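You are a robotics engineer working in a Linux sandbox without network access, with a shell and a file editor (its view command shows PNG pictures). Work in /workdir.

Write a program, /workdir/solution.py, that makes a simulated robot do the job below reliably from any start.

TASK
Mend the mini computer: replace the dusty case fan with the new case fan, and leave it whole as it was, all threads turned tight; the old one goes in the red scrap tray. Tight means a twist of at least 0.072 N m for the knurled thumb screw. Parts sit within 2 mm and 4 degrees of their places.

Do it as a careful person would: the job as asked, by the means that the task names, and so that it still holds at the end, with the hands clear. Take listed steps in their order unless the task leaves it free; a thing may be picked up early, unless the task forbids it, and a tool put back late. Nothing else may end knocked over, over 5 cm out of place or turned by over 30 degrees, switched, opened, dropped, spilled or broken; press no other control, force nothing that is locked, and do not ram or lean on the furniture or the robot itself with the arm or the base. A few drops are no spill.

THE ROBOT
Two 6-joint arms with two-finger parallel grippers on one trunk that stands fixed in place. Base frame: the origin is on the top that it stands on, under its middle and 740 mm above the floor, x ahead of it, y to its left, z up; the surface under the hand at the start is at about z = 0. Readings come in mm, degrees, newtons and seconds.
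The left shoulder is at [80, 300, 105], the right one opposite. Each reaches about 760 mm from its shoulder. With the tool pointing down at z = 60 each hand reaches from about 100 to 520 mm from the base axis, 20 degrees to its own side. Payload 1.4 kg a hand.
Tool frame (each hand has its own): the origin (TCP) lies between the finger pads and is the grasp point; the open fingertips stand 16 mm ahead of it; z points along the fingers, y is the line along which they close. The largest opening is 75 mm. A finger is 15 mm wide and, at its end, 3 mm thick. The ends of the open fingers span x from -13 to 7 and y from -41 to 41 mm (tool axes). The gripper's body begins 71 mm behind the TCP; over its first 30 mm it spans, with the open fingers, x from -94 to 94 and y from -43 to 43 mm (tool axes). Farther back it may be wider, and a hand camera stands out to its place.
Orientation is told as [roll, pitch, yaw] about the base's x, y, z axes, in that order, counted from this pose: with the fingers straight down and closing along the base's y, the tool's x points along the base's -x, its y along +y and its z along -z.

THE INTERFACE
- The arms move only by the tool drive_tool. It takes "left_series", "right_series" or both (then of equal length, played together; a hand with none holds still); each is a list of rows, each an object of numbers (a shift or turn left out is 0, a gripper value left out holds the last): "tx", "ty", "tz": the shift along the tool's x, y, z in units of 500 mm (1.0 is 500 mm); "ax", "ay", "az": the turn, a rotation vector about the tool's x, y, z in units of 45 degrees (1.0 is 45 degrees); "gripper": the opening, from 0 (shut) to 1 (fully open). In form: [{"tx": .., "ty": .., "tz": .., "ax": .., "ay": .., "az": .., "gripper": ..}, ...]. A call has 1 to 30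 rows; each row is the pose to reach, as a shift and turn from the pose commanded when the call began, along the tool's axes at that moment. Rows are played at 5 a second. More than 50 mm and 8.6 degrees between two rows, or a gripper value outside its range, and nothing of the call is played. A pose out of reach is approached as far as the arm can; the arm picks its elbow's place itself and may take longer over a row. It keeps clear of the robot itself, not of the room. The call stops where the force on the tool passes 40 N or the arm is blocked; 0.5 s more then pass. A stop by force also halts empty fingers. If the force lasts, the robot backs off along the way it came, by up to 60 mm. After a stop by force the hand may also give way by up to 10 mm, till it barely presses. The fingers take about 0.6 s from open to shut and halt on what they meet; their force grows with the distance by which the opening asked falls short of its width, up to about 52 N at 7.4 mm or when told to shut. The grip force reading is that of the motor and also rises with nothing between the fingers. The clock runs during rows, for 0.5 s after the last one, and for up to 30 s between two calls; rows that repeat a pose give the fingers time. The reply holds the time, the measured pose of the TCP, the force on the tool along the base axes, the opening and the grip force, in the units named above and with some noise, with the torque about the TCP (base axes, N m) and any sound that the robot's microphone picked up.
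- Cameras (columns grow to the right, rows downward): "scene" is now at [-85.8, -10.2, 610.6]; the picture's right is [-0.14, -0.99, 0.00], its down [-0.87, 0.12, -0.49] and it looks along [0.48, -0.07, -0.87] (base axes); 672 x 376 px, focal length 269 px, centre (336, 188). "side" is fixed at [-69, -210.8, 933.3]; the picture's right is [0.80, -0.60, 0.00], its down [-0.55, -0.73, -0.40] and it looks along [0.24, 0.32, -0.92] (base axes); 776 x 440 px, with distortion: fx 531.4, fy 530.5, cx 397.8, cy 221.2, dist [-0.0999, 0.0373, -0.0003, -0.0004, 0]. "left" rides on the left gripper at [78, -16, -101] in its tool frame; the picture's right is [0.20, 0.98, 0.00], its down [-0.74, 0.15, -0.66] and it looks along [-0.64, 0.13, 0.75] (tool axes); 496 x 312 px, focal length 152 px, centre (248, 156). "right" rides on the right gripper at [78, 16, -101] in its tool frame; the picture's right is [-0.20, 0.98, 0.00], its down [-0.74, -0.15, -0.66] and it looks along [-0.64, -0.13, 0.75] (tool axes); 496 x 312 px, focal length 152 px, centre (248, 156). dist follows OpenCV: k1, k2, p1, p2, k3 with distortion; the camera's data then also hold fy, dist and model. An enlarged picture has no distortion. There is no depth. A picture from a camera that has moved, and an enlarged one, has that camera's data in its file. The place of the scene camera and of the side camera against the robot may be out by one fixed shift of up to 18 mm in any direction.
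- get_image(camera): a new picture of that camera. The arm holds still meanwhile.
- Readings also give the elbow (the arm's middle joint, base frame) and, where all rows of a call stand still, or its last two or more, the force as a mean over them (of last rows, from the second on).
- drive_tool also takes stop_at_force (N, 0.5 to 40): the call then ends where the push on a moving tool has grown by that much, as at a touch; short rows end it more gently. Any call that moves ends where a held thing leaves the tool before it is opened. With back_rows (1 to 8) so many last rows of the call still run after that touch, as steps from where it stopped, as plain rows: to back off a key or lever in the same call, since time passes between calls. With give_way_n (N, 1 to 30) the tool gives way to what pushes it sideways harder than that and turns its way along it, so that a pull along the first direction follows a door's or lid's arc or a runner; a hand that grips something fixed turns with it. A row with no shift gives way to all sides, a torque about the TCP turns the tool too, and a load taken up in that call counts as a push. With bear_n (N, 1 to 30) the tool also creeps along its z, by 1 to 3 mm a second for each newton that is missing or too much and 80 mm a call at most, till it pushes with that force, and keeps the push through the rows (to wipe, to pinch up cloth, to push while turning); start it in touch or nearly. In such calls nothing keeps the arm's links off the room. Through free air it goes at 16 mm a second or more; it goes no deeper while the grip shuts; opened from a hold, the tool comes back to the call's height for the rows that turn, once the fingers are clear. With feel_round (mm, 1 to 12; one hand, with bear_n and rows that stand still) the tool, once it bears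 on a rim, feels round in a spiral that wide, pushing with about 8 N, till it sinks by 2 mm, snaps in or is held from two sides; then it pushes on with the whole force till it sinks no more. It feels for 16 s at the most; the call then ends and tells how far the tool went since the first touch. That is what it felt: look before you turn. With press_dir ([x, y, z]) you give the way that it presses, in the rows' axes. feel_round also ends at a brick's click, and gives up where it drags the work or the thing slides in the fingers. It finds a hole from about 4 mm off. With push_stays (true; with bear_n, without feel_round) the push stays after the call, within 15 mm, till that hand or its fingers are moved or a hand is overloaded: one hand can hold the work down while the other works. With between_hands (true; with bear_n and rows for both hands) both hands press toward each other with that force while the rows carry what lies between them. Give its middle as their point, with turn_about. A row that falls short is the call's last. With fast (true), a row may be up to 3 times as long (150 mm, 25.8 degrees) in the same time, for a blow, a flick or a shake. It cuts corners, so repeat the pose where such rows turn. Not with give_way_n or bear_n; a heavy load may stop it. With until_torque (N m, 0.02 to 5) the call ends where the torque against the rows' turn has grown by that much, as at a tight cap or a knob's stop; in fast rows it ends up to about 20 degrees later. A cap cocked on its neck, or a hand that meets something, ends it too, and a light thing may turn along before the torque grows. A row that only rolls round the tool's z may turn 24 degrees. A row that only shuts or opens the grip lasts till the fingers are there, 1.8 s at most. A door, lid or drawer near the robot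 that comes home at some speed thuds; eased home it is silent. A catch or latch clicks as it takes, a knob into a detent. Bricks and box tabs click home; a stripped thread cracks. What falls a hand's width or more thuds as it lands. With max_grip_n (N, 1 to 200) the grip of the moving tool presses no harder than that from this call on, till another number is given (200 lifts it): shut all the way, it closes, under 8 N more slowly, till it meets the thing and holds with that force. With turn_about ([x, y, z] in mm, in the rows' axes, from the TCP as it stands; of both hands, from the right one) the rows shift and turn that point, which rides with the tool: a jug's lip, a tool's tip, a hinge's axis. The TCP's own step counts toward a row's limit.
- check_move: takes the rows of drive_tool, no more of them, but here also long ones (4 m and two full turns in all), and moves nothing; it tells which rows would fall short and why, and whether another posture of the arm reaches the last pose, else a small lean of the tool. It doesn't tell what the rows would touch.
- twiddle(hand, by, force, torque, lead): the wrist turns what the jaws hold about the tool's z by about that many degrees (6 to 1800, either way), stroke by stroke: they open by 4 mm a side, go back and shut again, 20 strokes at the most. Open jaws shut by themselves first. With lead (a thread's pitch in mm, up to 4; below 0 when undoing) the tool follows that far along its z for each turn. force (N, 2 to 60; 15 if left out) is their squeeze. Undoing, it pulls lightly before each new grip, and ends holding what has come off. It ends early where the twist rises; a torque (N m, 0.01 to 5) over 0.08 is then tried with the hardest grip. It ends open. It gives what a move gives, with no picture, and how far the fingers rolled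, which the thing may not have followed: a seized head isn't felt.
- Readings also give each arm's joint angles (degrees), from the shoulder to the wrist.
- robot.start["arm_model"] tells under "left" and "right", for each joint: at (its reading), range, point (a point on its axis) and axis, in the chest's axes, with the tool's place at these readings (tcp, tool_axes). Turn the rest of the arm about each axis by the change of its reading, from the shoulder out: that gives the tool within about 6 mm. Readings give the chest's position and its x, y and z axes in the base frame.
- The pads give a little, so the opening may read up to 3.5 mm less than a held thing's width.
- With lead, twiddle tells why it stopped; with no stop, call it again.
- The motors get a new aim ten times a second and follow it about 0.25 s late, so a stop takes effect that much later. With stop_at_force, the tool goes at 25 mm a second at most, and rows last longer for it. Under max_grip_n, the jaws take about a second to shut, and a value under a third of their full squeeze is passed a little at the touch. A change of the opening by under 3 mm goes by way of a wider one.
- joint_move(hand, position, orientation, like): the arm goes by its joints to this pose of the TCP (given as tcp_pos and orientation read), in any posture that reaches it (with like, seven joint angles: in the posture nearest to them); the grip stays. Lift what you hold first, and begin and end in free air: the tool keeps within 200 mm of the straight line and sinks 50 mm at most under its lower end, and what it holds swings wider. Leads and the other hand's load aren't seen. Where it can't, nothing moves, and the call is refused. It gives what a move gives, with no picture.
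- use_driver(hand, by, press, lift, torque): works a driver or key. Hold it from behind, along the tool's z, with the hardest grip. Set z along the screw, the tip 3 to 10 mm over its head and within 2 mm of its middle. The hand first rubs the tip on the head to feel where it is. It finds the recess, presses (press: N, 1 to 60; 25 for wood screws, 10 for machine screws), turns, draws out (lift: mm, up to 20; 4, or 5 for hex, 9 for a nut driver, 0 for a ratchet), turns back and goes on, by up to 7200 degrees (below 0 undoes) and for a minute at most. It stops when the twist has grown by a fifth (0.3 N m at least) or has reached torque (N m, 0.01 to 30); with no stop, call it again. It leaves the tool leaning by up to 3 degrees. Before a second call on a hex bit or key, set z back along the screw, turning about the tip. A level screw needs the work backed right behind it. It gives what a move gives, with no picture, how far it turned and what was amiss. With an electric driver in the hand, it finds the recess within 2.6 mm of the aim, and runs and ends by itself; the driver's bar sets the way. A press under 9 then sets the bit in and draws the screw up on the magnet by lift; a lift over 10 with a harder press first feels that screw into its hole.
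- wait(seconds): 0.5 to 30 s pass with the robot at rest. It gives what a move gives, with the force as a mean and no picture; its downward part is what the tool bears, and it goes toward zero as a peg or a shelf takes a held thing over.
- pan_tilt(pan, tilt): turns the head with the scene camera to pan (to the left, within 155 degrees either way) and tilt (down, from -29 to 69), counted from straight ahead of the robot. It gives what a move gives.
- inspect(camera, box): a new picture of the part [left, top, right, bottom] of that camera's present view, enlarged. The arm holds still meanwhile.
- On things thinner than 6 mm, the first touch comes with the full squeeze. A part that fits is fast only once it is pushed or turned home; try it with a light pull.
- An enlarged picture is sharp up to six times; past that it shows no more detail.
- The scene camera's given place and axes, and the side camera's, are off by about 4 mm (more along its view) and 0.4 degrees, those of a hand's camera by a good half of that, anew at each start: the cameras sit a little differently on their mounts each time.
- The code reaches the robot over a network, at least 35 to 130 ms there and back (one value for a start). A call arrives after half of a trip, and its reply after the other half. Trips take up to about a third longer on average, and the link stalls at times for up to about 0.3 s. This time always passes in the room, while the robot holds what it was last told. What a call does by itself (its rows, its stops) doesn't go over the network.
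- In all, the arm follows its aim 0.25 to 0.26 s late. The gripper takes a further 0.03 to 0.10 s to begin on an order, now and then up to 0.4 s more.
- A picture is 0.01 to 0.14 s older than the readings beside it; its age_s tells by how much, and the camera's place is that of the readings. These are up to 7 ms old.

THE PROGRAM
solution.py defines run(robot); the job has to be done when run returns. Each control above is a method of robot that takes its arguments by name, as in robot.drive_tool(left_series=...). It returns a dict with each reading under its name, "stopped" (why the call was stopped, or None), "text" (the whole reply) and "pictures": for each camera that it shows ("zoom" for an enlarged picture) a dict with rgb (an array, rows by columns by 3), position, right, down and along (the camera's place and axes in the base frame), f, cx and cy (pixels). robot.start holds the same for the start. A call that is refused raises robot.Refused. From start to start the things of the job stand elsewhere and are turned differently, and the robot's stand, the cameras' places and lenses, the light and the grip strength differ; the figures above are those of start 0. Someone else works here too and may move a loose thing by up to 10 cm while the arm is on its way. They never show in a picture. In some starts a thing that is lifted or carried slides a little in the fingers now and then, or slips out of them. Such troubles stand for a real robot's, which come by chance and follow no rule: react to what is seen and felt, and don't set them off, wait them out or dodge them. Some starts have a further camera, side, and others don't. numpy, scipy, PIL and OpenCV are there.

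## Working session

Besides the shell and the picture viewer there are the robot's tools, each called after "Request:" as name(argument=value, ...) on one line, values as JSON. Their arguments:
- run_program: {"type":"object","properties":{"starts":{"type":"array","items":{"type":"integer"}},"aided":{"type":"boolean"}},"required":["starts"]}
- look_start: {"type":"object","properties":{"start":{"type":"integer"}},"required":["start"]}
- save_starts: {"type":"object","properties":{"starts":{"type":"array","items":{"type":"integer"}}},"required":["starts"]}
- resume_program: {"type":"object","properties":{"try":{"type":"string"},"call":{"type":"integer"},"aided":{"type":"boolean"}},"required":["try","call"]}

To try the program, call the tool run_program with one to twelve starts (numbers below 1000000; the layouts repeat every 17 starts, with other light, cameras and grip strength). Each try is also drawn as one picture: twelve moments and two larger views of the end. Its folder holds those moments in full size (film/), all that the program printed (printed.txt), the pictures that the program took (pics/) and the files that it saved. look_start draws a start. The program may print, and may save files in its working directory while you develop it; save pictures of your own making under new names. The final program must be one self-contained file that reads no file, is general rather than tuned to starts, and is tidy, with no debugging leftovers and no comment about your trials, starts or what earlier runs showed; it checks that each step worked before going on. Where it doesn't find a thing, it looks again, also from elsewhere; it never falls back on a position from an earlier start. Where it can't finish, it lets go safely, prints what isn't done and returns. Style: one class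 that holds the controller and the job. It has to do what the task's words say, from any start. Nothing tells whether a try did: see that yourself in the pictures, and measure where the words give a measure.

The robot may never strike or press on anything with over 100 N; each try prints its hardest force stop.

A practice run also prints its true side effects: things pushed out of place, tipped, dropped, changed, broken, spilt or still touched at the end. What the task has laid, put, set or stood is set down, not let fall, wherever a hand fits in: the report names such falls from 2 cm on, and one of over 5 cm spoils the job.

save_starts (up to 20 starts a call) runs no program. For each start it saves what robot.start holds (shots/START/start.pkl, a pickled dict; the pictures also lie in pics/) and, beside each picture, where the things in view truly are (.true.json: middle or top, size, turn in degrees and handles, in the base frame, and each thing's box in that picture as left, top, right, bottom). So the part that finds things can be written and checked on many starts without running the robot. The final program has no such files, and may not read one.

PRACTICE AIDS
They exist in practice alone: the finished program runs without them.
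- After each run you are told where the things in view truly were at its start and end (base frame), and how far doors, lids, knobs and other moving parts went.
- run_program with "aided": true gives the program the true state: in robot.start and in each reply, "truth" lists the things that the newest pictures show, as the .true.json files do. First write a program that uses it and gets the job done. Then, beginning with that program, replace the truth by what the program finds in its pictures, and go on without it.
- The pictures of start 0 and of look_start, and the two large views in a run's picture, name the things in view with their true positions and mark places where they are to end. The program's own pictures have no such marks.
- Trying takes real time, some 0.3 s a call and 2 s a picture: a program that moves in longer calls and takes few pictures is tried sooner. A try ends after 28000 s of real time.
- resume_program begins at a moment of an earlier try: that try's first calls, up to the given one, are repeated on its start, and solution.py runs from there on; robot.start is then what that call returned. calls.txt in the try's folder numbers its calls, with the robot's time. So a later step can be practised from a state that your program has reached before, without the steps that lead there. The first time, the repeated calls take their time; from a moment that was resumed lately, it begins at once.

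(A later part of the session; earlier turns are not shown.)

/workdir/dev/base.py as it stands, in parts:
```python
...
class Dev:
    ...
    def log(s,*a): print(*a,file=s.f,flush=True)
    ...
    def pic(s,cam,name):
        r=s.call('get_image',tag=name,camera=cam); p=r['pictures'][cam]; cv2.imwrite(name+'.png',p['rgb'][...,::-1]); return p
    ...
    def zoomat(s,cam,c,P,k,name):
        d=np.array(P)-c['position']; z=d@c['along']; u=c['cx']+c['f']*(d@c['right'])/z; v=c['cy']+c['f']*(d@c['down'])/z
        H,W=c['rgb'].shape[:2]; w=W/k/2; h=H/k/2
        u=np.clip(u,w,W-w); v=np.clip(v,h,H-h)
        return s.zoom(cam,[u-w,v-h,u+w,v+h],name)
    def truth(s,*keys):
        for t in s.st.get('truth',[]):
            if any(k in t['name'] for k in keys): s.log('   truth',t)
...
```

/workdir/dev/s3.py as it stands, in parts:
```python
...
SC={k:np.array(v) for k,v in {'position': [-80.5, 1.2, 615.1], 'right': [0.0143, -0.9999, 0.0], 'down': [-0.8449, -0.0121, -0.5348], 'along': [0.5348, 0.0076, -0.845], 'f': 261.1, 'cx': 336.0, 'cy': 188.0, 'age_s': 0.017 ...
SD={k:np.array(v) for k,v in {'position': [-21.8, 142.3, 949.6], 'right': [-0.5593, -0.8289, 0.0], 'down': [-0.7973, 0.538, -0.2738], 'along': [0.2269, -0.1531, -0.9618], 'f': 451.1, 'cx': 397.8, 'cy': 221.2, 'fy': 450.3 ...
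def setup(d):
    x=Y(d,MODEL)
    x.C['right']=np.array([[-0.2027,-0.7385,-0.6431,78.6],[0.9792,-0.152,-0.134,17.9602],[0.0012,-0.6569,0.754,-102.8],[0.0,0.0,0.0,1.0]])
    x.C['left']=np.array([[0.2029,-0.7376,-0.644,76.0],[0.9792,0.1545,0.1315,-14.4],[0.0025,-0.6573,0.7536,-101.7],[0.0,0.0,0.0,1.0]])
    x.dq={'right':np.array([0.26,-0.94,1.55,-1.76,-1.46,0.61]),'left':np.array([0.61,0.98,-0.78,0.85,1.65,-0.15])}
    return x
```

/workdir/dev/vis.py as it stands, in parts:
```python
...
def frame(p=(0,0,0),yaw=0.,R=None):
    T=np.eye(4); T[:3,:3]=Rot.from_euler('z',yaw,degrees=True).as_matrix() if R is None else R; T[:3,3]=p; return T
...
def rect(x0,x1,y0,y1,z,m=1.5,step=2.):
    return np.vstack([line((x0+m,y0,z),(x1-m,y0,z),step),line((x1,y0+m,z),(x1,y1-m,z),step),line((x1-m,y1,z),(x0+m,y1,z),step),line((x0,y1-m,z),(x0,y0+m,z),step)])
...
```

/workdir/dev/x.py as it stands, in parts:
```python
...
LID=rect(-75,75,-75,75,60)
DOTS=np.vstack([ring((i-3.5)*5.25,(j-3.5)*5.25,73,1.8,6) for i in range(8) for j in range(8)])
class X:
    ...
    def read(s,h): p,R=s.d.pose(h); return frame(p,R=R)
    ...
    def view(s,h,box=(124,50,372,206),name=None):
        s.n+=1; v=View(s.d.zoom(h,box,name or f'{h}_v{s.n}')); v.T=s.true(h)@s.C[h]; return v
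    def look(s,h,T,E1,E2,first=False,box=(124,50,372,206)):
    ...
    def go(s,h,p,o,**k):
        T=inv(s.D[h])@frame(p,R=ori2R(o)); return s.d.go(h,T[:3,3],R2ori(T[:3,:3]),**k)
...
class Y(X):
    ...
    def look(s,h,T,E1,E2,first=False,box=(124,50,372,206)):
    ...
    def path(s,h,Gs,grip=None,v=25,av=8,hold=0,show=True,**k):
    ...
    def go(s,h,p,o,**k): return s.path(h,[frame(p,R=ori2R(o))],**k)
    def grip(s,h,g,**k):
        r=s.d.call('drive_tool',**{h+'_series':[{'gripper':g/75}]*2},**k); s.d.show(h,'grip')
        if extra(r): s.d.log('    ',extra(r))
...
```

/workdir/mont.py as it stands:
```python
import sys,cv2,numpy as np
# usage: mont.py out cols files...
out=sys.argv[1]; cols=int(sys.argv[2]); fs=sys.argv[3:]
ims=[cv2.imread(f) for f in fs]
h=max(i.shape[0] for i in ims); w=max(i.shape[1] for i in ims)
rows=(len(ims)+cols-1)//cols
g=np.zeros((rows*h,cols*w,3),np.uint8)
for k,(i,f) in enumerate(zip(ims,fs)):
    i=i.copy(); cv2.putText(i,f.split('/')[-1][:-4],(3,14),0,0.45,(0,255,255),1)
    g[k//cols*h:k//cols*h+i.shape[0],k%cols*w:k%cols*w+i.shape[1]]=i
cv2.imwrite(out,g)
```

View /workdir/pics/m.png

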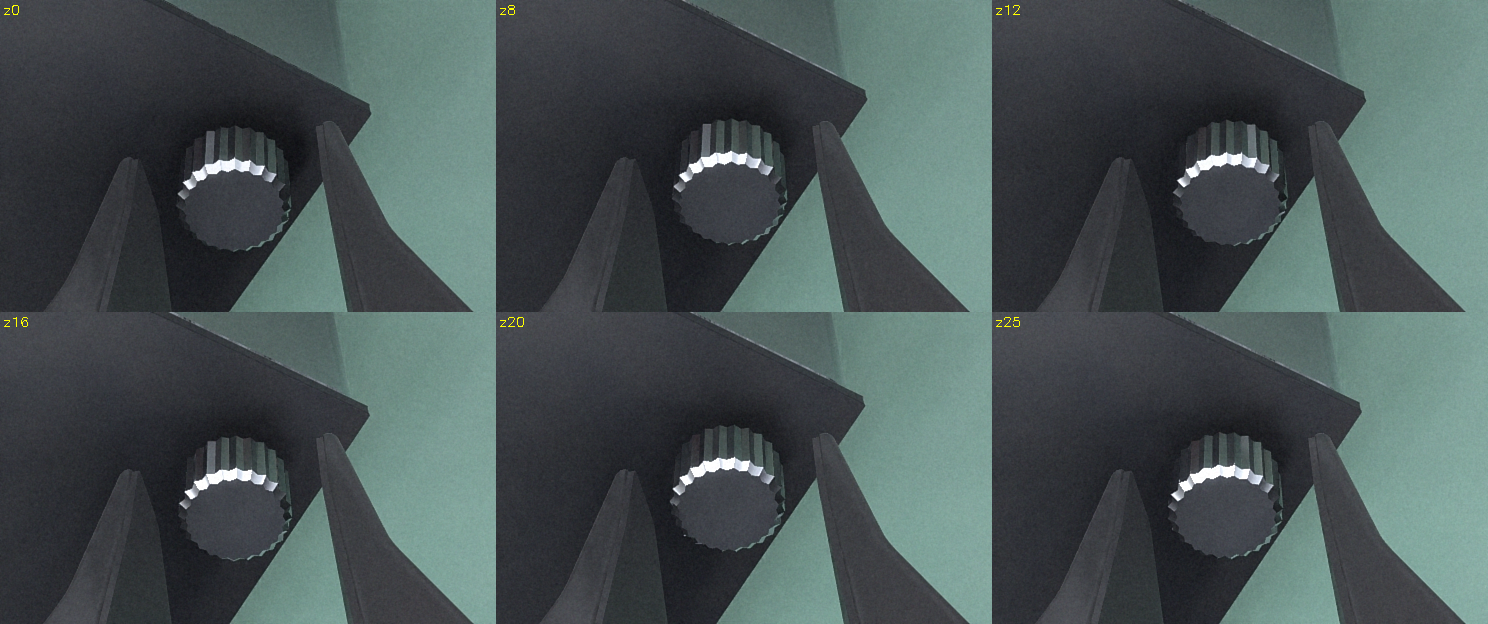

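```bash
cd /workdir; cat >> dev/x.py <<'E'
def tr(d,k): return [t for t in d.st['truth'] if k in t['name']][0]
def trs(d):
    d.log('   T',[(t['name'],t['centre'],t['yaw'],t['tilt'],t['foot_top_z']) for t in d.st['truth'] if 'centre' in t and not any(k in t['name'] for k in ('netbook','cross','rail','battery','leaflet','pack','nickel','guard','foot','tray'))])
E
cat > dev/e7.py <<'E'
def main(d):
    x=setup(d); h='right'; T=frame((264.5,30,0),1); E3=np.vstack([LID,DOTS])
    x.go(h,[206,-30,115],[0,0,90]); x.go(h,[264.5,30,105],[0,0,91],grip=70); x.look(h,T,LID,E3)
    for z in (90,79,78): x.go(h,[264.5,30,z],[0,0,91],v=6); x.look(h,T,LID,E3)
    x.grip(h,0,max_grip_n=30); x.view(h,name='g0')
    for i,z in enumerate((82,86,95,110)):
        x.go(h,[264.5,30,z],[0,0,91],v=3,hold=2); d.log(d.st[h+'_mean force']); d.zoomat('scene',SC,[230,10,50],4,f's{i}'); trs(d)
    d.pic(h,'g1')
    x.go(h,[290,-200,110],[0,0,45],v=15);x.go(h,[290,-340,60],[0,0,0],v=15); d.zoomat('scene',SC,[290,-340,50],3,f's4'); trs(d)
    x.go(h,[290,-340,10],[0,0,0],v=3,stop_at_force=6); d.pic(h,'g2'); trs(d)
    x.grip(h,70); x.go(h,[290,-340,100],[0,0,0]); x.view(h,name='g3'); trs(d)
    d.zoomat('scene',SC,[265,30,30],4,'in_s');d.zoomat('side',SD,[265,30,30],3.5,'in_d'); d.truth('')
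    x.go(h,[250,-100,130],[0,0,30])
    for i,(p,o) in enumerate([((265,30,110),(0,0,0)),((265,30,110),(0,0,90)),((240,60,110),(0,0,150)),((300,30,110),(0,-10,0))]):
        x.go(h,p,o,grip=75); x.view(h,name=f'in{i}')
E
cat dev/base.py dev/vis.py dev/x.py dev/s3.py dev/e7.py > solution.py
```

```text
(no output)
```

Request:
resume_program(try="008_start3", call=152, aided=true)

```text
start 3: the program ran to its end; ended at 298 s after 39 calls; force stops 0; side effects: none; picture: runs/009_start3/film.png
truly, at the start (base frame, mm): new case fan middle [208.0, 189.0, 5.0], turned 86.0 degrees; mini computer lid middle [265.0, 30.0, 63.0], turned -90.0 degrees; knurled thumb screw middle [206.0, -29.0, 63.0], turned -90.0 degrees; scrap top [240.0, -170.0, 4.0], turned -90.0 degrees; green cross screwdriver middle [381.0, 385.0, 70.0], turned -90.0 degrees; screwdriver foot middle [380.0, 385.0, 20.0], turned -90.0 degrees; netbook blower middle [288.0, 380.0, 4.0], turned -90.0 degrees; red scrap tray middle [240.0, -170.0, 15.0], turned -90.0 degrees; screw rail middle [200.0, 365.0, 9.0], turned -90.0 degrees; flat netbook battery middle [290.0, 492.0, 17.0], turned 0.0 degrees; battery rest middle [290.0, 485.0, 6.0], turned 0.0 degrees; leaflet middle [485.0, 26.0, 133.0], turned -94.0 degrees; mini computer middle [265.0, 30.0, 29.0], turned -90.0 degrees; black pack lid middle [345.0, -660.0, 14.0], turned -90.0 degrees; nickel contact plate middle [167.0, -590.0, 15.0], turned -90.0 degrees; green guard board middle [222.0, -650.0, 15.0], turned -90.0 degrees
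truly, at the end (base frame, mm): new case fan middle [208.0, 189.0, 5.0], turned 86.0 degrees; orange air duct middle [273.0, 42.0, 35.0], turned -90.0 degrees; blue drive bridge middle [253.0, 30.0, 49.0], turned -90.0 degrees; mini computer lid middle [291.0, -355.0, 11.0], turned 179.0 degrees; dusty case fan middle [243.0, 42.0, 25.0], turned -90.0 degrees; scrap top [240.0, -170.0, 4.0], turned -90.0 degrees; green cross screwdriver middle [381.0, 385.0, 70.0], turned -90.0 degrees; mini computer middle [265.0, 30.0, 29.0], turned -90.0 degrees; screwdriver foot middle [380.0, 385.0, 20.0], turned -90.0 degrees; leaflet middle [485.0, 26.0, 133.0], turned -94.0 degrees; netbook blower middle [288.0, 380.0, 4.0], turned -90.0 degrees; red scrap tray middle [240.0, -170.0, 15.0], turned -90.0 degrees; screw rail middle [200.0, 365.0, 9.0], turned -90.0 degrees; flat netbook battery middle [290.0, 492.0, 17.0], turned 0.0 degrees; battery rest middle [290.0, 485.0, 6.0], turned 0.0 degrees; leaflet middle [539.0, 700.0, 133.0], turned -90.0 degrees
```

```bash
cd /workdir; ./lg | grep -vE "truth.*(netbook|cross|rail|battery|leaflet|pack|nickel|guard|foot|scrap)"; d=$(ls -d runs/* | tail -1); python3 mont.py pics/m.png 2 $d/{s3,g3,in_s,in_d,in0,in1}.png; tail -1 $d/calls.txt
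```

```text
/workdir/runs/009_start3
1 go t 251.6 [213.7,-31.3,116.5] [-1.3,1,93.3] F [-2.7,-4.6,-3] T [0.05,-0.04,0.02] o 27.6 0.0 
2 go t 253.1 [269.8,22.4,105.6] [-1.2,1.3,89] F [-3,-5.5,-2] T [0,-0.03,-0.01] o 70.0 0.2 
look 1 555 617 true [264.12 25.86 101.35] [-0.24 0.06 89.01]
4 go t 254.7 [270.2,23.7,96.5] [-0.3,2.6,90.6] F [-1.9,-4.6,-1.3] T [-0.06,-0.03,-0.02] o 70.0 0.0 
look 2 551 613 true [266.11 27.01 91.88] [ 0.37 1.22 90.46]
6 go t 256.1 [269.2,27.8,81.8] [-0.3,1.9,91.4] F [3.6,6,1.3] T [-0.08,-0.01,-0.02] o 70.0 0.0 
look 3 531 608 true [265.63 31.17 76.23] [ 0.39 0.48 91.08]
8 go t 257.3 [267,26.6,82.3] [-0.7,1.3,91.6] F [3.9,8.4,2] T [-0.05,0.01,-0.04] o 70.0 0.2 
look 4 531 608 true [263.03 30.15 76.49] [ 0.09 0.08 91.58]
10 grip t 260.0 [267.9,27,82.1] [-1.1,1,91.6] F [5.8,7.3,1.5] T [-0.1,0.15,-0.02] o 47.6 27.9 
12 go t 261.6 [269.1,26.7,87.4] [-0.9,0.8,91.3] F [-1.1,-1.9,-5] T [0.01,-0.08,0.02] o 47.6 28.0 
[-1.33,-2.53,-3.85]
 T [(new case fan,[208,189,5],86,0,[0,10]),(mini computer lid,[264,31,68],-89,0,[57,79]),(knurled thumb screw,[206,-30,69],-179,6,[55,83]),(mini computer,[265,30,29],-90,0,[0,58])]
14 go t 263.1 [268.6,28.5,93.2] [-0.8,0.9,91.3] F [-4.8,-8.6,-3.7] T [0.03,-0.09,0.04] o 47.6 28.4 
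[-3.95,-7.83,-3.58]
 T [(new case fan,[208,189,5],86,0,[0,10]),(mini computer lid,[264,33,74],-90,1,[63,86]),(knurled thumb screw,[206,-28,74],-180,1,[61,88]),(mini computer,[265,30,29],-90,0,[0,58])]
16 go t 265.0 [268.1,26.4,98.5] [-0.6,1.2,91.2] F [-0.4,-0.5,-4.6] T [0.01,-0.04,0.03] o 47.6 27.8 
[0,-0.18,-4.43]
 T [(new case fan,[208,189,5],86,0,[0,10]),(mini computer lid,[263,30,79],-90,0,[68,90]),(knurled thumb screw,[205,-30,80],-180,0,[67,93]),(mini computer,[265,30,29],-90,0,[0,58])]
18 go t 267.4 [267.7,25.4,117] [-0.8,1.1,91.1] F [-2.1,-4.8,-3.5] T [0.02,-0.01,0.05] o 47.6 27.6 
[-1.94,-4.49,-4.26]
 T [(new case fan,[208,189,5],86,0,[0,10]),(orange air duct,[273,42,35],-90,0,[30,40]),(mini computer lid,[263,30,98],-90,0,[87,109]),(knurled thumb screw,[204,-30,98],-180,0,[85,111]),(dusty case fan,[243,42,25],-90,0,[20,30]),(mini computer,[265,30,29],-90,0,[0,58])]
21 go t 271.9 [287.2,-206.7,119.2] [-1.1,1.7,44.3] F [5.1,2.9,0.6] T [-0.01,0.02,-0.04] o 47.6 28.5 
22 go t 274.6 [291.3,-343.4,68.4] [-1.3,0.6,1] F [-0.4,-0.5,0.5] T [-0.02,0.04,0.07] o 47.6 28.3 
 T [(new case fan,[208,189,5],86,0,[0,10]),(mini computer lid,[293,-343,54],-180,2,[40,67]),(knurled thumb screw,[233,-284,53],90,2,[40,67]),(mini computer,[265,30,29],-90,0,[0,58])]
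24 go t 278.7 [291,-346.2,25.2] [-1.4,1,-0.1] F [-3.6,1.8,-1.8] T [-0.13,-0.07,-0.01] o 47.6 28.4 stopped in row 16 (right hand): the force on the tool changed by as much as was asked; the commanded pose now lies on the rows line,as far along as the tool got
 ["stopped in row 16 (right hand): the force on the tool changed by as much as was asked; the commanded pose now lies on the rows line,as far along as the tool got"]
 T [(new case fan,[208,189,5],86,0,[0,10]),(mini computer lid,[292,-345,11],179,0,[0,21]),(knurled thumb screw,[233,-286,13],89,0,[0,26]),(mini computer,[265,30,29],-90,0,[0,58])]
26 grip t 280.5 [290.3,-345.8,25.4] [-1.3,1.2,-0.2] F [0.6,-0.1,1.5] T [-0.01,0.01,0] o 69.6 0.1 
27 go t 282.0 [293.8,-345,103.6] [-1.3,-0.5,-0.2] F [0.4,-0.9,-2.2] T [-0.07,-0.05,0.03] o 69.6 0.1 
 T [(new case fan,[208,189,5],86,0,[0,10]),(mini computer lid,[291,-355,11],179,0,[0,21]),(knurled thumb screw,[235,-297,13],89,20,[-4,29]),(mini computer,[265,30,29],-90,0,[0,58])]
 truth {new case fan,[208,189,5],size: [50,50,10],yaw: 86,tilt: 0,[0,10]}
 truth {orange air duct,[273,42,35],size: [54,115,10],yaw: -90,tilt: 0,[30,40]}
 truth {blue drive bridge,[253,30,49],size: [128,38,13],yaw: -90,tilt: 0,[42,56]}
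 truth {mini computer lid,[291,-355,11],size: [150,150,21],yaw: 179,tilt: 0,[0,21]}
 truth {knurled thumb screw,[235,-297,13],size: [17,17,26],yaw: 89,tilt: 20,[-4,29]}
 truth {dusty case fan,[243,42,25],size: [50,50,10],yaw: -90,tilt: 0,[20,30]}
31 go t 285.3 [252.5,-101.9,141.6] [-0.5,0.1,30.3] F [-3.4,-3.4,-2.6] T [0.01,-0.04,0.05] o 69.6 0.1 
32 go t 287.3 [267.4,23.3,115] [-1,-0.1,1] F [-3.7,-5.6,-3.5] T [0.05,-0.01,0.04] o 74.5 0.0 
34 go t 290.6 [267,25.7,113.2] [-0.2,2.4,86.8] F [3.2,6.5,1.5] T [-0.02,0.05,-0.04] o 74.5 0.1 
36 go t 293.0 [241.5,54,116.6] [0.4,1.5,150] F [3.2,8.2,2.7] T [-0.01,0.03,-0.04] o 74.5 0.0 
38 go t 297.7 [305,28.8,115.4] [-1.1,-10.5,3.7] F [3.8,5.3,0.6] T [0.06,0.03,0.05] o 74.5 0.0 
191 297.8 s inspect
```

View /workdir/pics/m.png

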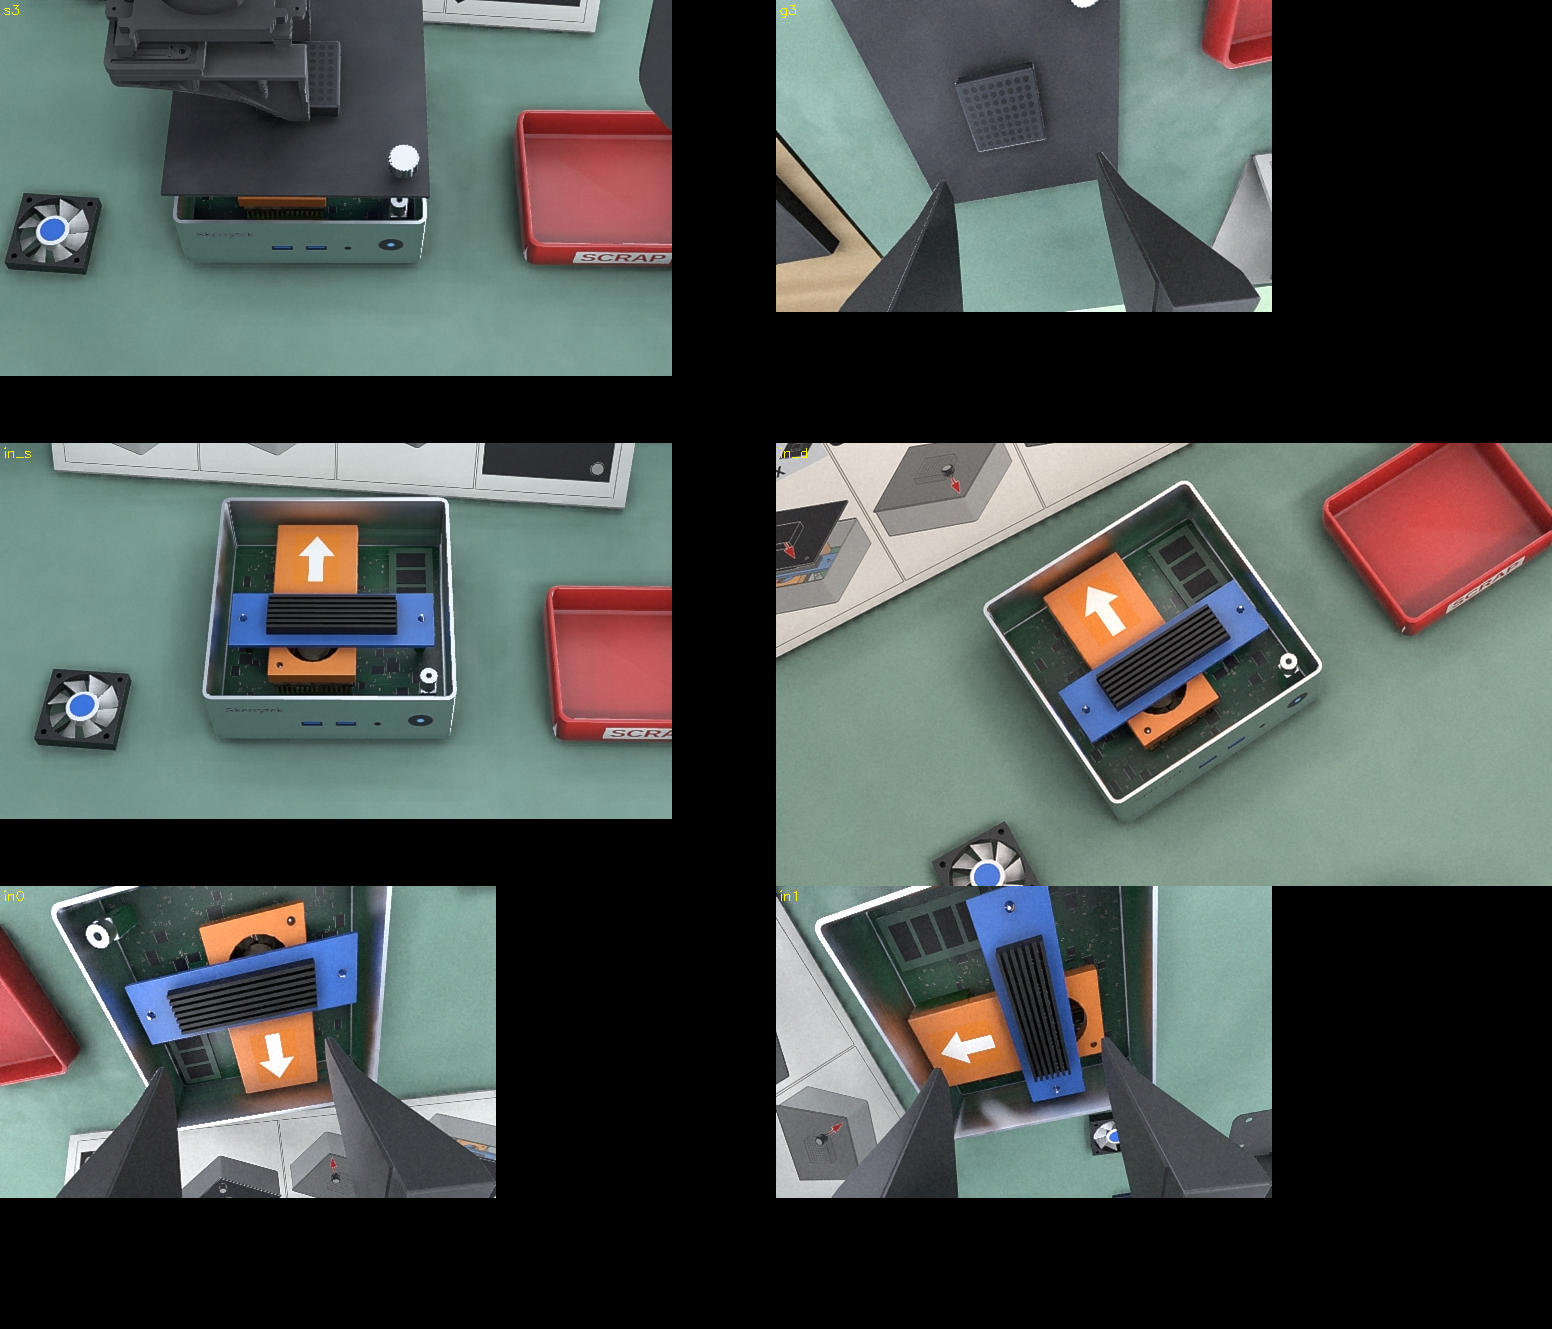

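```bash
cd /workdir; cat >> dev/x.py <<'E'
RIM=np.vstack([rect(-75,75,-75,75,58,m=7),rect(-72.6,72.6,-72.6,72.6,58,m=5)])
RIM0=rect(-75,75,-75,75,58,m=7)
WIDE=(83,10,413,218)
E
cat > dev/e8.py <<'E'
def main(d):
    x=setup(d); T=frame((265,30,0),0)
    def survey(h,n,yaws):
        for i,(p,o) in enumerate(yaws):
            x.go(h,p,o,grip=75,show=False); x.view(h,WIDE,name=f'{n}_w{i}'); x.view(h,(165,60,331,165),name=f'{n}_z{i}')
    def far(n):
        d.zoomat('scene',SC,[265,30,30],5,n+'_s');d.zoomat('side',SD,[265,30,30],4,n+'_d'); trs(d)
    def take(h,n,p,yaw,o,to,toyaw):
        x.go(h,p[:2]+[100],[0,0,yaw],grip=o,show=False); x.look(h,T,RIM0,RIM,box=WIDE)
        for z in (p[2]+16,p[2]+11,p[2]): x.go(h,p[:2]+[z],[0,0,yaw],v=6,show=False); x.look(h,T,RIM,RIM,box=WIDE)
        x.grip(h,0,max_grip_n=25); x.view(h,name=n+'_g'); x.view(h,WIDE,name=n+'_gw'); trs(d)
        for z in (p[2]+6,p[2]+14,p[2]+24):
            x.go(h,p[:2]+[z],[0,0,yaw],v=2); trs(d)
        x.view(h,name=n+'_h'); x.view(h,WIDE,name=n+'_hw'); d.zoomat('scene',SC,[265,30,30],5,n+'_hs')
        x.go(h,p[:2]+[105],[0,0,yaw],v=6,show=False)
        x.go(h,to+[100],[0,0,toyaw],v=15,show=False); x.go(h,to+[40],[0,0,toyaw],v=10,show=False)
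        x.go(h,to+[12],[0,0,toyaw],v=3,stop_at_force=6); x.grip(h,o); x.go(h,to+[70],[0,0,toyaw],v=10,show=False); x.view(h,name=n+'_p')
        x.go(h,to+[120],[0,0,toyaw],show=False)
    take('right','bridge',[253,30,64],90,36,[120,-130],90)
    x.go('right',[250,-250,130],[0,0,20],show=False); far('A'); d.zoomat('scene',SC,[120,-130,5],6,'bridge_s');d.zoomat('side',SD,[120,-130,5],6,'bridge_d')
    Y_=[((255,30,100),(0,0,90)),((265,35,100),(0,0,0))]
    survey('right','A',Y_)
    take('right','duct',[273,42,48],0,66,[200,-480],-60)
    x.go('right',[250,-250,130],[0,0,20],show=False); far('B'); d.zoomat('side',SD,[200,-480,5],6,'duct_d')
    survey('right','B',Y_)
    take('right','fan',[243,42,38],0,60,[240,-170],0)
    x.go('right',[250,-300,130],[0,0,20],show=False); far('C'); d.zoomat('scene',SC,[240,-170,5],6,'fan_s')
    survey('right','C',Y_+[((250,30,90),(0,0,45)),((250,20,90),(0,0,150))])
    x.go('right',[250,-300,130],[0,0,20],show=False)
E
cat dev/base.py dev/vis.py dev/x.py dev/s3.py dev/e8.py > solution.py
```

```text
(no output)
```

Request:
resume_program(try="009_start3", call=191, aided=true)

```text
start 3: the program crashed; ended at 352 s after 55 calls; force stops 0; side effects: pc duct is still touched; picture: runs/010_start3/film.png
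truly, at the start (base frame, mm): new case fan middle [208.0, 189.0, 5.0], turned 86.0 degrees; mini computer lid middle [265.0, 30.0, 63.0], turned -90.0 degrees; knurled thumb screw middle [206.0, -29.0, 63.0], turned -90.0 degrees; scrap top [240.0, -170.0, 4.0], turned -90.0 degrees; green cross screwdriver middle [381.0, 385.0, 70.0], turned -90.0 degrees; screwdriver foot middle [380.0, 385.0, 20.0], turned -90.0 degrees; netbook blower middle [288.0, 380.0, 4.0], turned -90.0 degrees; red scrap tray middle [240.0, -170.0, 15.0], turned -90.0 degrees; screw rail middle [200.0, 365.0, 9.0], turned -90.0 degrees; flat netbook battery middle [290.0, 492.0, 17.0], turned 0.0 degrees; battery rest middle [290.0, 485.0, 6.0], turned 0.0 degrees; leaflet middle [485.0, 26.0, 133.0], turned -94.0 degrees; mini computer middle [265.0, 30.0, 29.0], turned -90.0 degrees; black pack lid middle [345.0, -660.0, 14.0], turned -90.0 degrees; nickel contact plate middle [167.0, -590.0, 15.0], turned -90.0 degrees; green guard board middle [222.0, -650.0, 15.0], turned -90.0 degrees
truly, at the end (base frame, mm): new case fan middle [208.0, 189.0, 5.0], turned 86.0 degrees; orange air duct middle [271.0, 40.0, 90.0], turned -89.0 degrees; blue drive bridge middle [117.0, -126.0, 7.0], turned -89.0 degrees; mini computer lid middle [291.0, -355.0, 11.0], turned 179.0 degrees; knurled thumb screw middle [235.0, -297.0, 13.0], turned 89.0 degrees; dusty case fan middle [243.0, 42.0, 25.0], turned -90.0 degrees; scrap top [240.0, -170.0, 4.0], turned -90.0 degrees; mini computer middle [265.0, 30.0, 29.0], turned -90.0 degrees; green cross screwdriver middle [381.0, 385.0, 70.0], turned -90.0 degrees; screwdriver foot middle [380.0, 385.0, 20.0], turned -90.0 degrees; netbook blower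 middle [288.0, 380.0, 4.0], turned -90.0 degrees; leaflet middle [485.0, 26.0, 133.0], turned -94.0 degrees; red scrap tray middle [240.0, -170.0, 15.0], turned -90.0 degrees; screw rail middle [200.0, 365.0, 9.0], turned -90.0 degrees; flat netbook battery middle [290.0, 492.0, 17.0], turned 0.0 degrees; battery rest middle [290.0, 485.0, 6.0], turned 0.0 degrees
Traceback (most recent call last):
  File "solution.py", line 47, in run
    try: main(d)
         ~~~~^^^
  File "solution.py", line 238, in main
    take('right','duct',[273,42,48],0,66,[200,-480],-60)
    ~~~~^^^^^^^^^^^^^^^^^^^^^^^^^^^^^^^^^^^^^^^^^^^^^^^^
  File "solution.py", line 231, in take
    x.go(h,to+[100],[0,0,toyaw],v=15,show=False); x.go(h,to+[40],[0,0,toyaw],v=10,show=False)
    ~~~~^^^^^^^^^^^^^^^^^^^^^^^^^^^^^^^^^^^^^^^^
  File "solution.py", line 196, in go
    def go(s,h,p,o,**k): return s.path(h,[frame(p,R=ori2R(o))],**k)
                                ~~~~~~^^^^^^^^^^^^^^^^^^^^^^^^^^^^^
  File "solution.py", line 192, in path
    r=s.d.call('drive_tool',**{h+'_series':rows+rows[-1:]*hold},**k)
  File "solution.py", line 12, in call
    r=getattr(s.r,name)(**k); s.rec.append((name,dict(k,tag=tag),r)); s.st.update(r)
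Refused: the rows must be a list of 1 to 30 entries
```

```bash
cd /workdir; ./lg | sed -E 's/\((new case|mini computer|knurled)[^)]*\),?//g; s/ T \[[-0-9.,]*\]//; s/: the force on.*//' | grep -v '\["stopped'; d=$(ls -d runs/* | tail -1); python3 mont.py pics/m.png 3 $d/{A_s,B_s,C_s,bridge_h,duct_h,fan_h,C_z0,C_z1,C_w2}.png; tail -1 $d/calls.txt
```

```text
/workdir/runs/010_start3
look 1 371 448 true [253.92 31.13 99.63] [-1.58 -0.26 87.14]
look 2 412 435 true [253.25 29.68 81.59] [ 0.53 0.41 90.84]
look 3 412 431 true [253.89 30.67 72.61] [ 0.6 0.52 90.86]
look 4 340 411 true [250.15 27.93 62.07] [ 0.35 0.46 90.06]
9 grip t 306.8 [256.7,25.3,66.7] [-0.6,1.5,90.6] F [3.3,4,1.6] o 23.4 22.3 
 T [(orange air duct,[273,42,35],-90,0,[30,40]),(blue drive bridge,[252,30,49],-90,0,[42,56]),(dusty case fan,[243,42,25],-90,0,[20,30]),]
12 go t 308.6 [258.7,24.5,73.2] [-0.8,1.5,90.4] F [-2,-4,-3.6] o 23.4 21.0 
 T [(orange air duct,[273,42,35],-90,0,[30,40]),(blue drive bridge,[253,30,55],-90,1,[48,62]),(dusty case fan,[243,42,25],-90,0,[20,30]),]
13 go t 310.3 [260.9,27.7,81.9] [-1.1,0.6,90.6] F [0.2,3.9,-1.2] o 23.4 21.6 
 T [(orange air duct,[273,42,35],-90,0,[30,40]),(blue drive bridge,[256,34,64],-89,1,[56,73]),(dusty case fan,[243,42,25],-90,0,[20,30]),]
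14 go t 312.1 [259.1,26.1,94.7] [-0.8,1.2,90.9] F [-4,-6.5,-2.4] o 23.4 21.0 
 T [(orange air duct,[273,42,35],-90,0,[30,40]),(blue drive bridge,[255,32,78],-89,1,[70,85]),(dusty case fan,[243,42,25],-90,0,[20,30]),]
21 go t 322.3 [123.7,-132,22.7] [-0.8,1.1,90.6] F [1.5,3.2,-0.8] o 23.4 21.4 stopped in row 11 (right hand)
22 grip t 323.5 [123.1,-131.7,22.9] [-0.9,1,90.8] F [1.4,2.2,-1.1] o 35.3 0.1 
 T [(orange air duct,[273,42,35],-90,0,[30,40]),(blue drive bridge,[117,-126,7],-89,0,[0,14]),(dusty case fan,[243,42,25],-90,0,[20,30]),]
look 14 383 463 true [272.76 39.48 102.07] [ 0.65 -0.7 -0.87]
look 15 328 428 true [275.96 43.27 65.35] [-0.02 -0.11 -1.14]
look 16 317 414 true [271.92 40.95 57. ] [-0.16 -0. -0.45]
look 17 260 406 true [271.7 42.88 50.63] [ 0.29 -0.35 -0.01]
45 grip t 344.6 [278.4,39.3,50.4] [-1.7,-0.3,1] F [5.6,6.4,3.2] o 53.5 20.8 
 T [(orange air duct,[273,42,35],-90,0,[30,40]),(dusty case fan,[243,42,25],-90,0,[20,30]),]
48 go t 346.4 [279.9,39.7,56.5] [-1.9,-0.1,1.2] F [-5.1,-7.5,-1.9] o 53.5 20.6 
 T [(orange air duct,[274,43,41],-89,0,[36,47]),(dusty case fan,[243,42,25],-90,0,[20,30]),]
49 go t 348.1 [281.8,40.4,65] [-1.7,-0.2,1.1] F [-4.6,-6.8,-2] o 53.5 20.5 
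 T [(orange air duct,[275,44,50],-89,0,[45,55]),(dusty case fan,[243,42,25],-90,0,[20,30]),]
50 go t 349.7 [278.8,37.9,72.7] [-2.2,0.6,1.1] F [-3.1,-2.7,-3.5] o 53.5 20.1 
 T [(orange air duct,[272,42,57],-89,1,[51,63]),(dusty case fan,[243,42,25],-90,0,[20,30]),]
245 352.0 s drive_tool[ WARN:0@0.022] global loadsave.cpp:275 findDecoder imread_('runs/010_start3/B_s.png'): can't open/read file: check file path/integrity
[ WARN:0@0.022] global loadsave.cpp:275 findDecoder imread_('runs/010_start3/C_s.png'): can't open/read file: check file path/integrity
[ WARN:0@0.031] global loadsave.cpp:275 findDecoder imread_('runs/010_start3/fan_h.png'): can't open/read file: check file path/integrity
[ WARN:0@0.031] global loadsave.cpp:275 findDecoder imread_('runs/010_start3/C_z0.png'): can't open/read file: check file path/integrity
[ WARN:0@0.031] global loadsave.cpp:275 findDecoder imread_('runs/010_start3/C_z1.png'): can't open/read file: check file path/integrity
[ WARN:0@0.031] global loadsave.cpp:275 findDecoder imread_('runs/010_start3/C_w2.png'): can't open/read file: check file path/integrity
Traceback (most recent call last):
  File "/workdir/mont.py", line 5, in <module>
    h=max(i.shape[0] for i in ims); w=max(i.shape[1] for i in ims)
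  File "/workdir/mont.py", line 5, in <genexpr>
    h=max(i.shape[0] for i in ims); w=max(i.shape[1] for i in ims)
          ^^^^^^^
AttributeError: 'NoneType' object has no attribute 'shape'
```

View /workdir/pics/m.png

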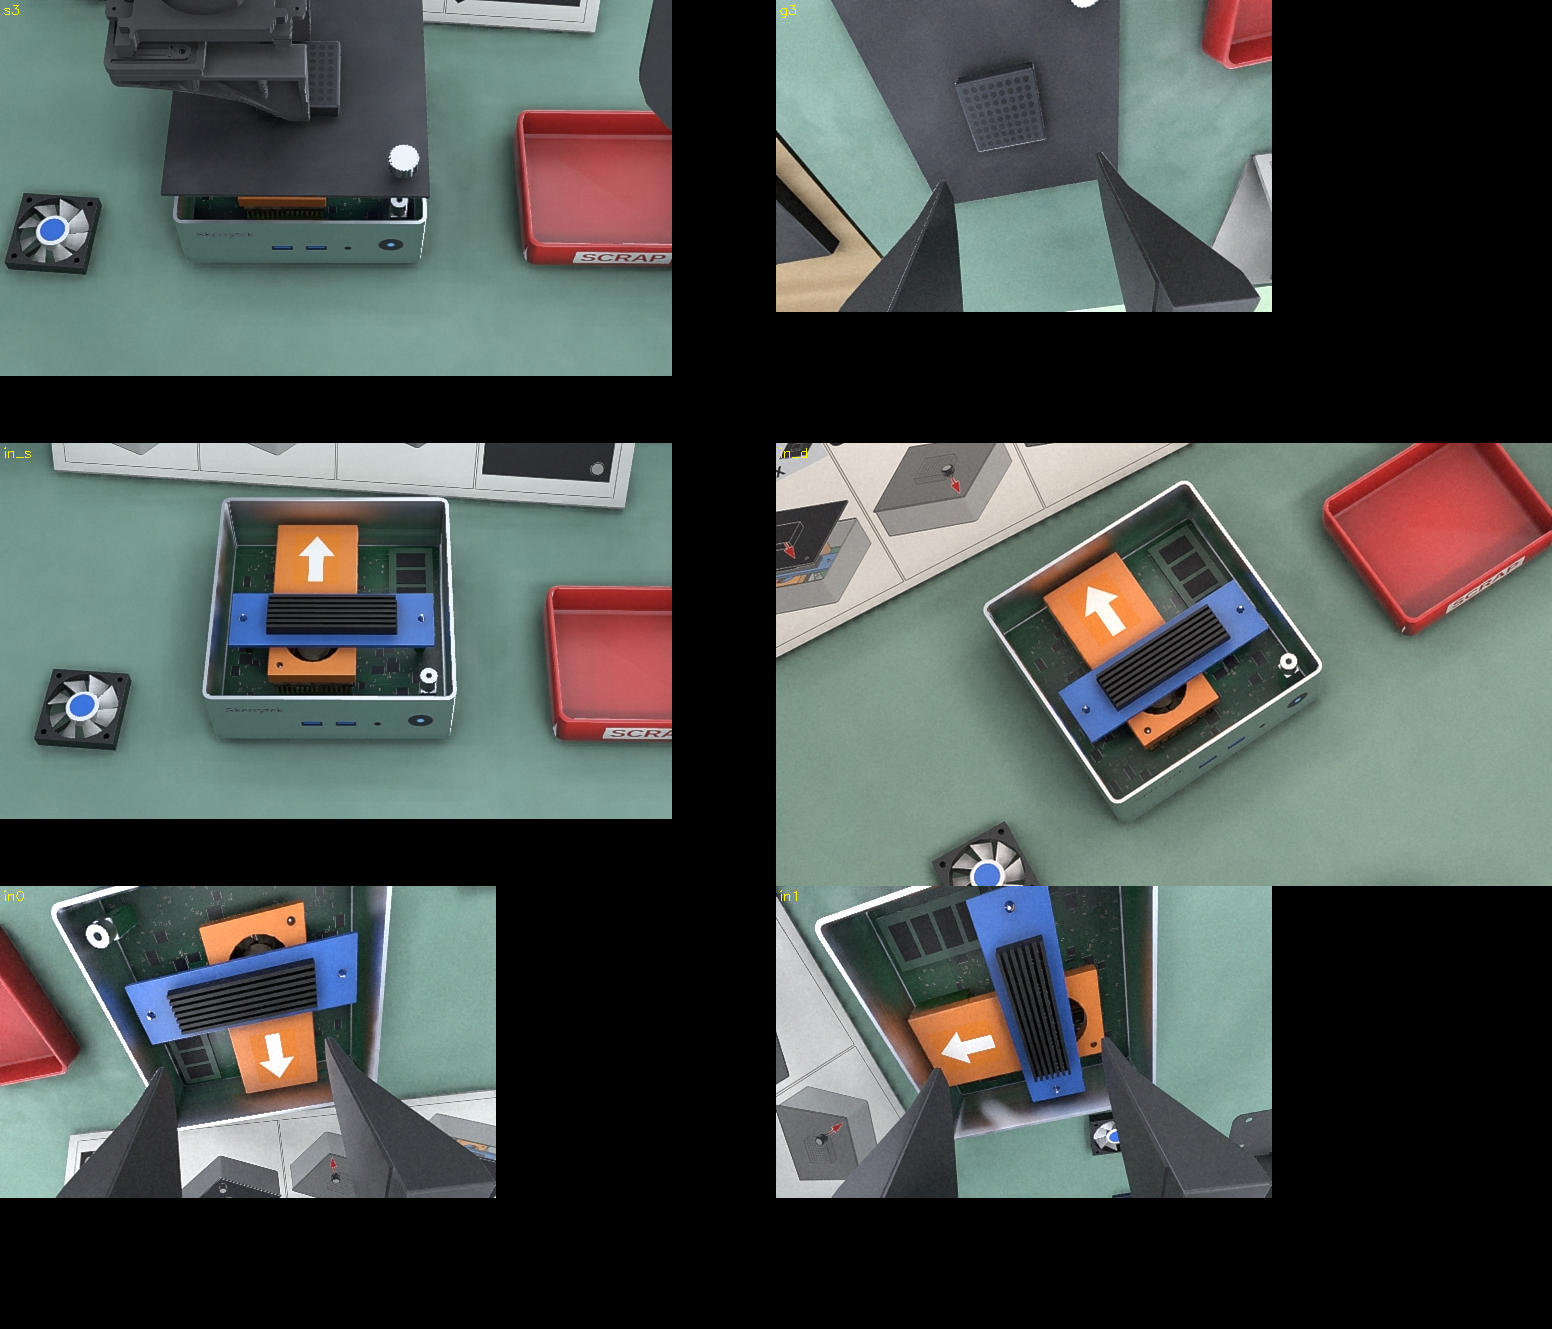

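```bash
cd /workdir; python3 - <<'E'
s=open('dev/e8.py').read()
a=s.index("    take('right','bridge'"); b=s.index("    x.go('right',[250,-250,130],[0,0,20],show=False); far('B')")
s=s[:a]+"""    Y_=[((255,30,100),(0,0,90)),((265,35,100),(0,0,0))]
    h='right'; to=[140,-480]; toyaw=-90
    x.go(h,[280,-200,120],[0,0,0],v=15,show=False);x.go(h,[240,-420,110],[0,0,-45],v=15,show=False)
    x.go(h,to+[100],[0,0,toyaw],v=15,show=False); x.go(h,to+[40],[0,0,toyaw],v=10,show=False)
    x.go(h,to+[12],[0,0,toyaw],v=3,stop_at_force=6); x.grip(h,66); x.go(h,to+[70],[0,0,toyaw],v=10,show=False); x.view(h,name='duct_p')
    x.go(h,[240,-420,110],[0,0,-45],v=15,show=False)
"""+s[b:]
s=s.replace("; d.zoomat('side',SD,[200,-480,5],6,'duct_d')","")
open('dev/e9.py','w').write(s)
s=open('mont.py').read().replace("ims=[cv2","import os\nif os.path.exists(out): os.remove(out)\nfs=[f for f in fs if os.path.exists(f)]\nims=[cv2")
open('mont.py','w').write(s)
E
cat dev/base.py dev/vis.py dev/x.py dev/s3.py dev/e9.py > solution.py
```

```text
(no output)
```

Request:
resume_program(try="010_start3", call=245, aided=true)

```text
start 3: the program ran to its end; ended at 433 s after 60 calls; force stops 0; side effects: none; picture: runs/011_start3/film.png
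truly, at the start (base frame, mm): new case fan middle [208.0, 189.0, 5.0], turned 86.0 degrees; mini computer lid middle [265.0, 30.0, 63.0], turned -90.0 degrees; knurled thumb screw middle [206.0, -29.0, 63.0], turned -90.0 degrees; scrap top [240.0, -170.0, 4.0], turned -90.0 degrees; green cross screwdriver middle [381.0, 385.0, 70.0], turned -90.0 degrees; screwdriver foot middle [380.0, 385.0, 20.0], turned -90.0 degrees; netbook blower middle [288.0, 380.0, 4.0], turned -90.0 degrees; red scrap tray middle [240.0, -170.0, 15.0], turned -90.0 degrees; screw rail middle [200.0, 365.0, 9.0], turned -90.0 degrees; flat netbook battery middle [290.0, 492.0, 17.0], turned 0.0 degrees; battery rest middle [290.0, 485.0, 6.0], turned 0.0 degrees; leaflet middle [485.0, 26.0, 133.0], turned -94.0 degrees; mini computer middle [265.0, 30.0, 29.0], turned -90.0 degrees; black pack lid middle [345.0, -660.0, 14.0], turned -90.0 degrees; nickel contact plate middle [167.0, -590.0, 15.0], turned -90.0 degrees; green guard board middle [222.0, -650.0, 15.0], turned -90.0 degrees
truly, at the end (base frame, mm): new case fan middle [208.0, 189.0, 5.0], turned 86.0 degrees; orange air duct middle [136.0, -487.0, 5.0], turned 180.0 degrees; blue drive bridge middle [117.0, -126.0, 7.0], turned -89.0 degrees; mini computer lid middle [291.0, -355.0, 11.0], turned 179.0 degrees; knurled thumb screw middle [235.0, -297.0, 13.0], turned 89.0 degrees; dusty case fan middle [241.0, -171.0, 9.0], turned -89.0 degrees; scrap top [240.0, -175.0, 4.0], turned -90.0 degrees; green cross screwdriver middle [381.0, 385.0, 70.0], turned -90.0 degrees; screwdriver foot middle [380.0, 385.0, 20.0], turned -90.0 degrees; red scrap tray middle [240.0, -175.0, 15.0], turned -90.0 degrees; netbook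 blower middle [288.0, 380.0, 4.0], turned -90.0 degrees; screw rail middle [200.0, 365.0, 9.0], turned -90.0 degrees; flat netbook battery middle [290.0, 492.0, 17.0], turned 0.0 degrees; battery rest middle [290.0, 485.0, 6.0], turned 0.0 degrees; leaflet middle [485.0, 26.0, 133.0], turned -94.0 degrees; mini computer middle [265.0, 30.0, 29.0], turned -90.0 degrees
```

```bash
cd /workdir; ./lg | sed -E 's/\((new case|mini computer|knurled|blue|orange)[^)]*\),?//g; s/ T \[[-0-9.,]*\]//; s/: the force on.*//' | grep -v '\["stopped'; d=$(ls -d runs/* | tail -1); python3 mont.py pics/m.png 3 runs/010_start3/{bridge_h,duct_h}.png $d/{fan_h,duct_p,fan_p,B_z0,C_z0,C_z1,C_w2,C_z2,C_z3,fan_hw}.png; tail -1 $d/calls.txt
```

```text
/workdir/runs/011_start3
5 go t 366.9 [135.6,-483,20] [-1.6,0.6,-90] F [-1.9,3.6,-0.6] o 53.5 20.1 stopped in row 10 (right hand)
6 grip t 368.2 [135.7,-483.1,20] [-1.6,0.5,-90.1] F [-0.1,0.6,-0.2] o 66.5 0.1 
 T [(dusty case fan,[243,42,25],-90,0,[20,30]),]
look 6 332 414 true [243.27 39.54 100.78] [-0.29 -0.83 -0.71]
look 7 298 366 true [244.71 44.46 54.81] [ 0.52 -0.28 -0.9 ]
look 8 282 360 true [244.02 42.87 50.05] [ 0.2 -0.11 -0.29]
look 9 235 349 true [243.78 42.12 38.16] [ 0.42 -0.14 0.18]
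27 grip t 390.9 [248.2,38.7,37.9] [-1.9,0.1,1.1] F [2.6,4.9,4.1] o 49.3 20.7 
 T [(dusty case fan,[242,42,25],-90,0,[20,30]),]
30 go t 392.6 [246.4,39.4,41.6] [-2,0,1.4] F [-0.6,-2.3,-2.7] o 49.3 20.9 
 T [(dusty case fan,[242,42,28],-89,0,[23,34]),]
31 go t 394.5 [247.1,39.1,50.9] [-2.4,-0.1,1.2] F [1.3,1.6,-3.1] o 49.3 21.0 
 T [(dusty case fan,[242,42,37],-90,1,[32,42]),]
32 go t 396.6 [246.9,37.8,65.2] [-2.1,0,0.8] F [-0.3,-0.7,-3.1] o 49.3 20.9 
 T [(dusty case fan,[241,42,52],-90,0,[47,57]),]
39 go t 408.2 [245.1,-172.6,19.9] [-1.6,1.1,0.7] F [-5.6,-2,0.6] o 49.3 20.9 stopped in row 11 (right hand)
40 grip t 409.9 [244.7,-172.3,20.1] [-1.6,1.2,0.8] F [-0.3,-0.4,-0.1] o 60.5 0.1 
 T [(dusty case fan,[241,-171,9],-89,0,[4,14]),]
305 432.9 s drive_tool
```

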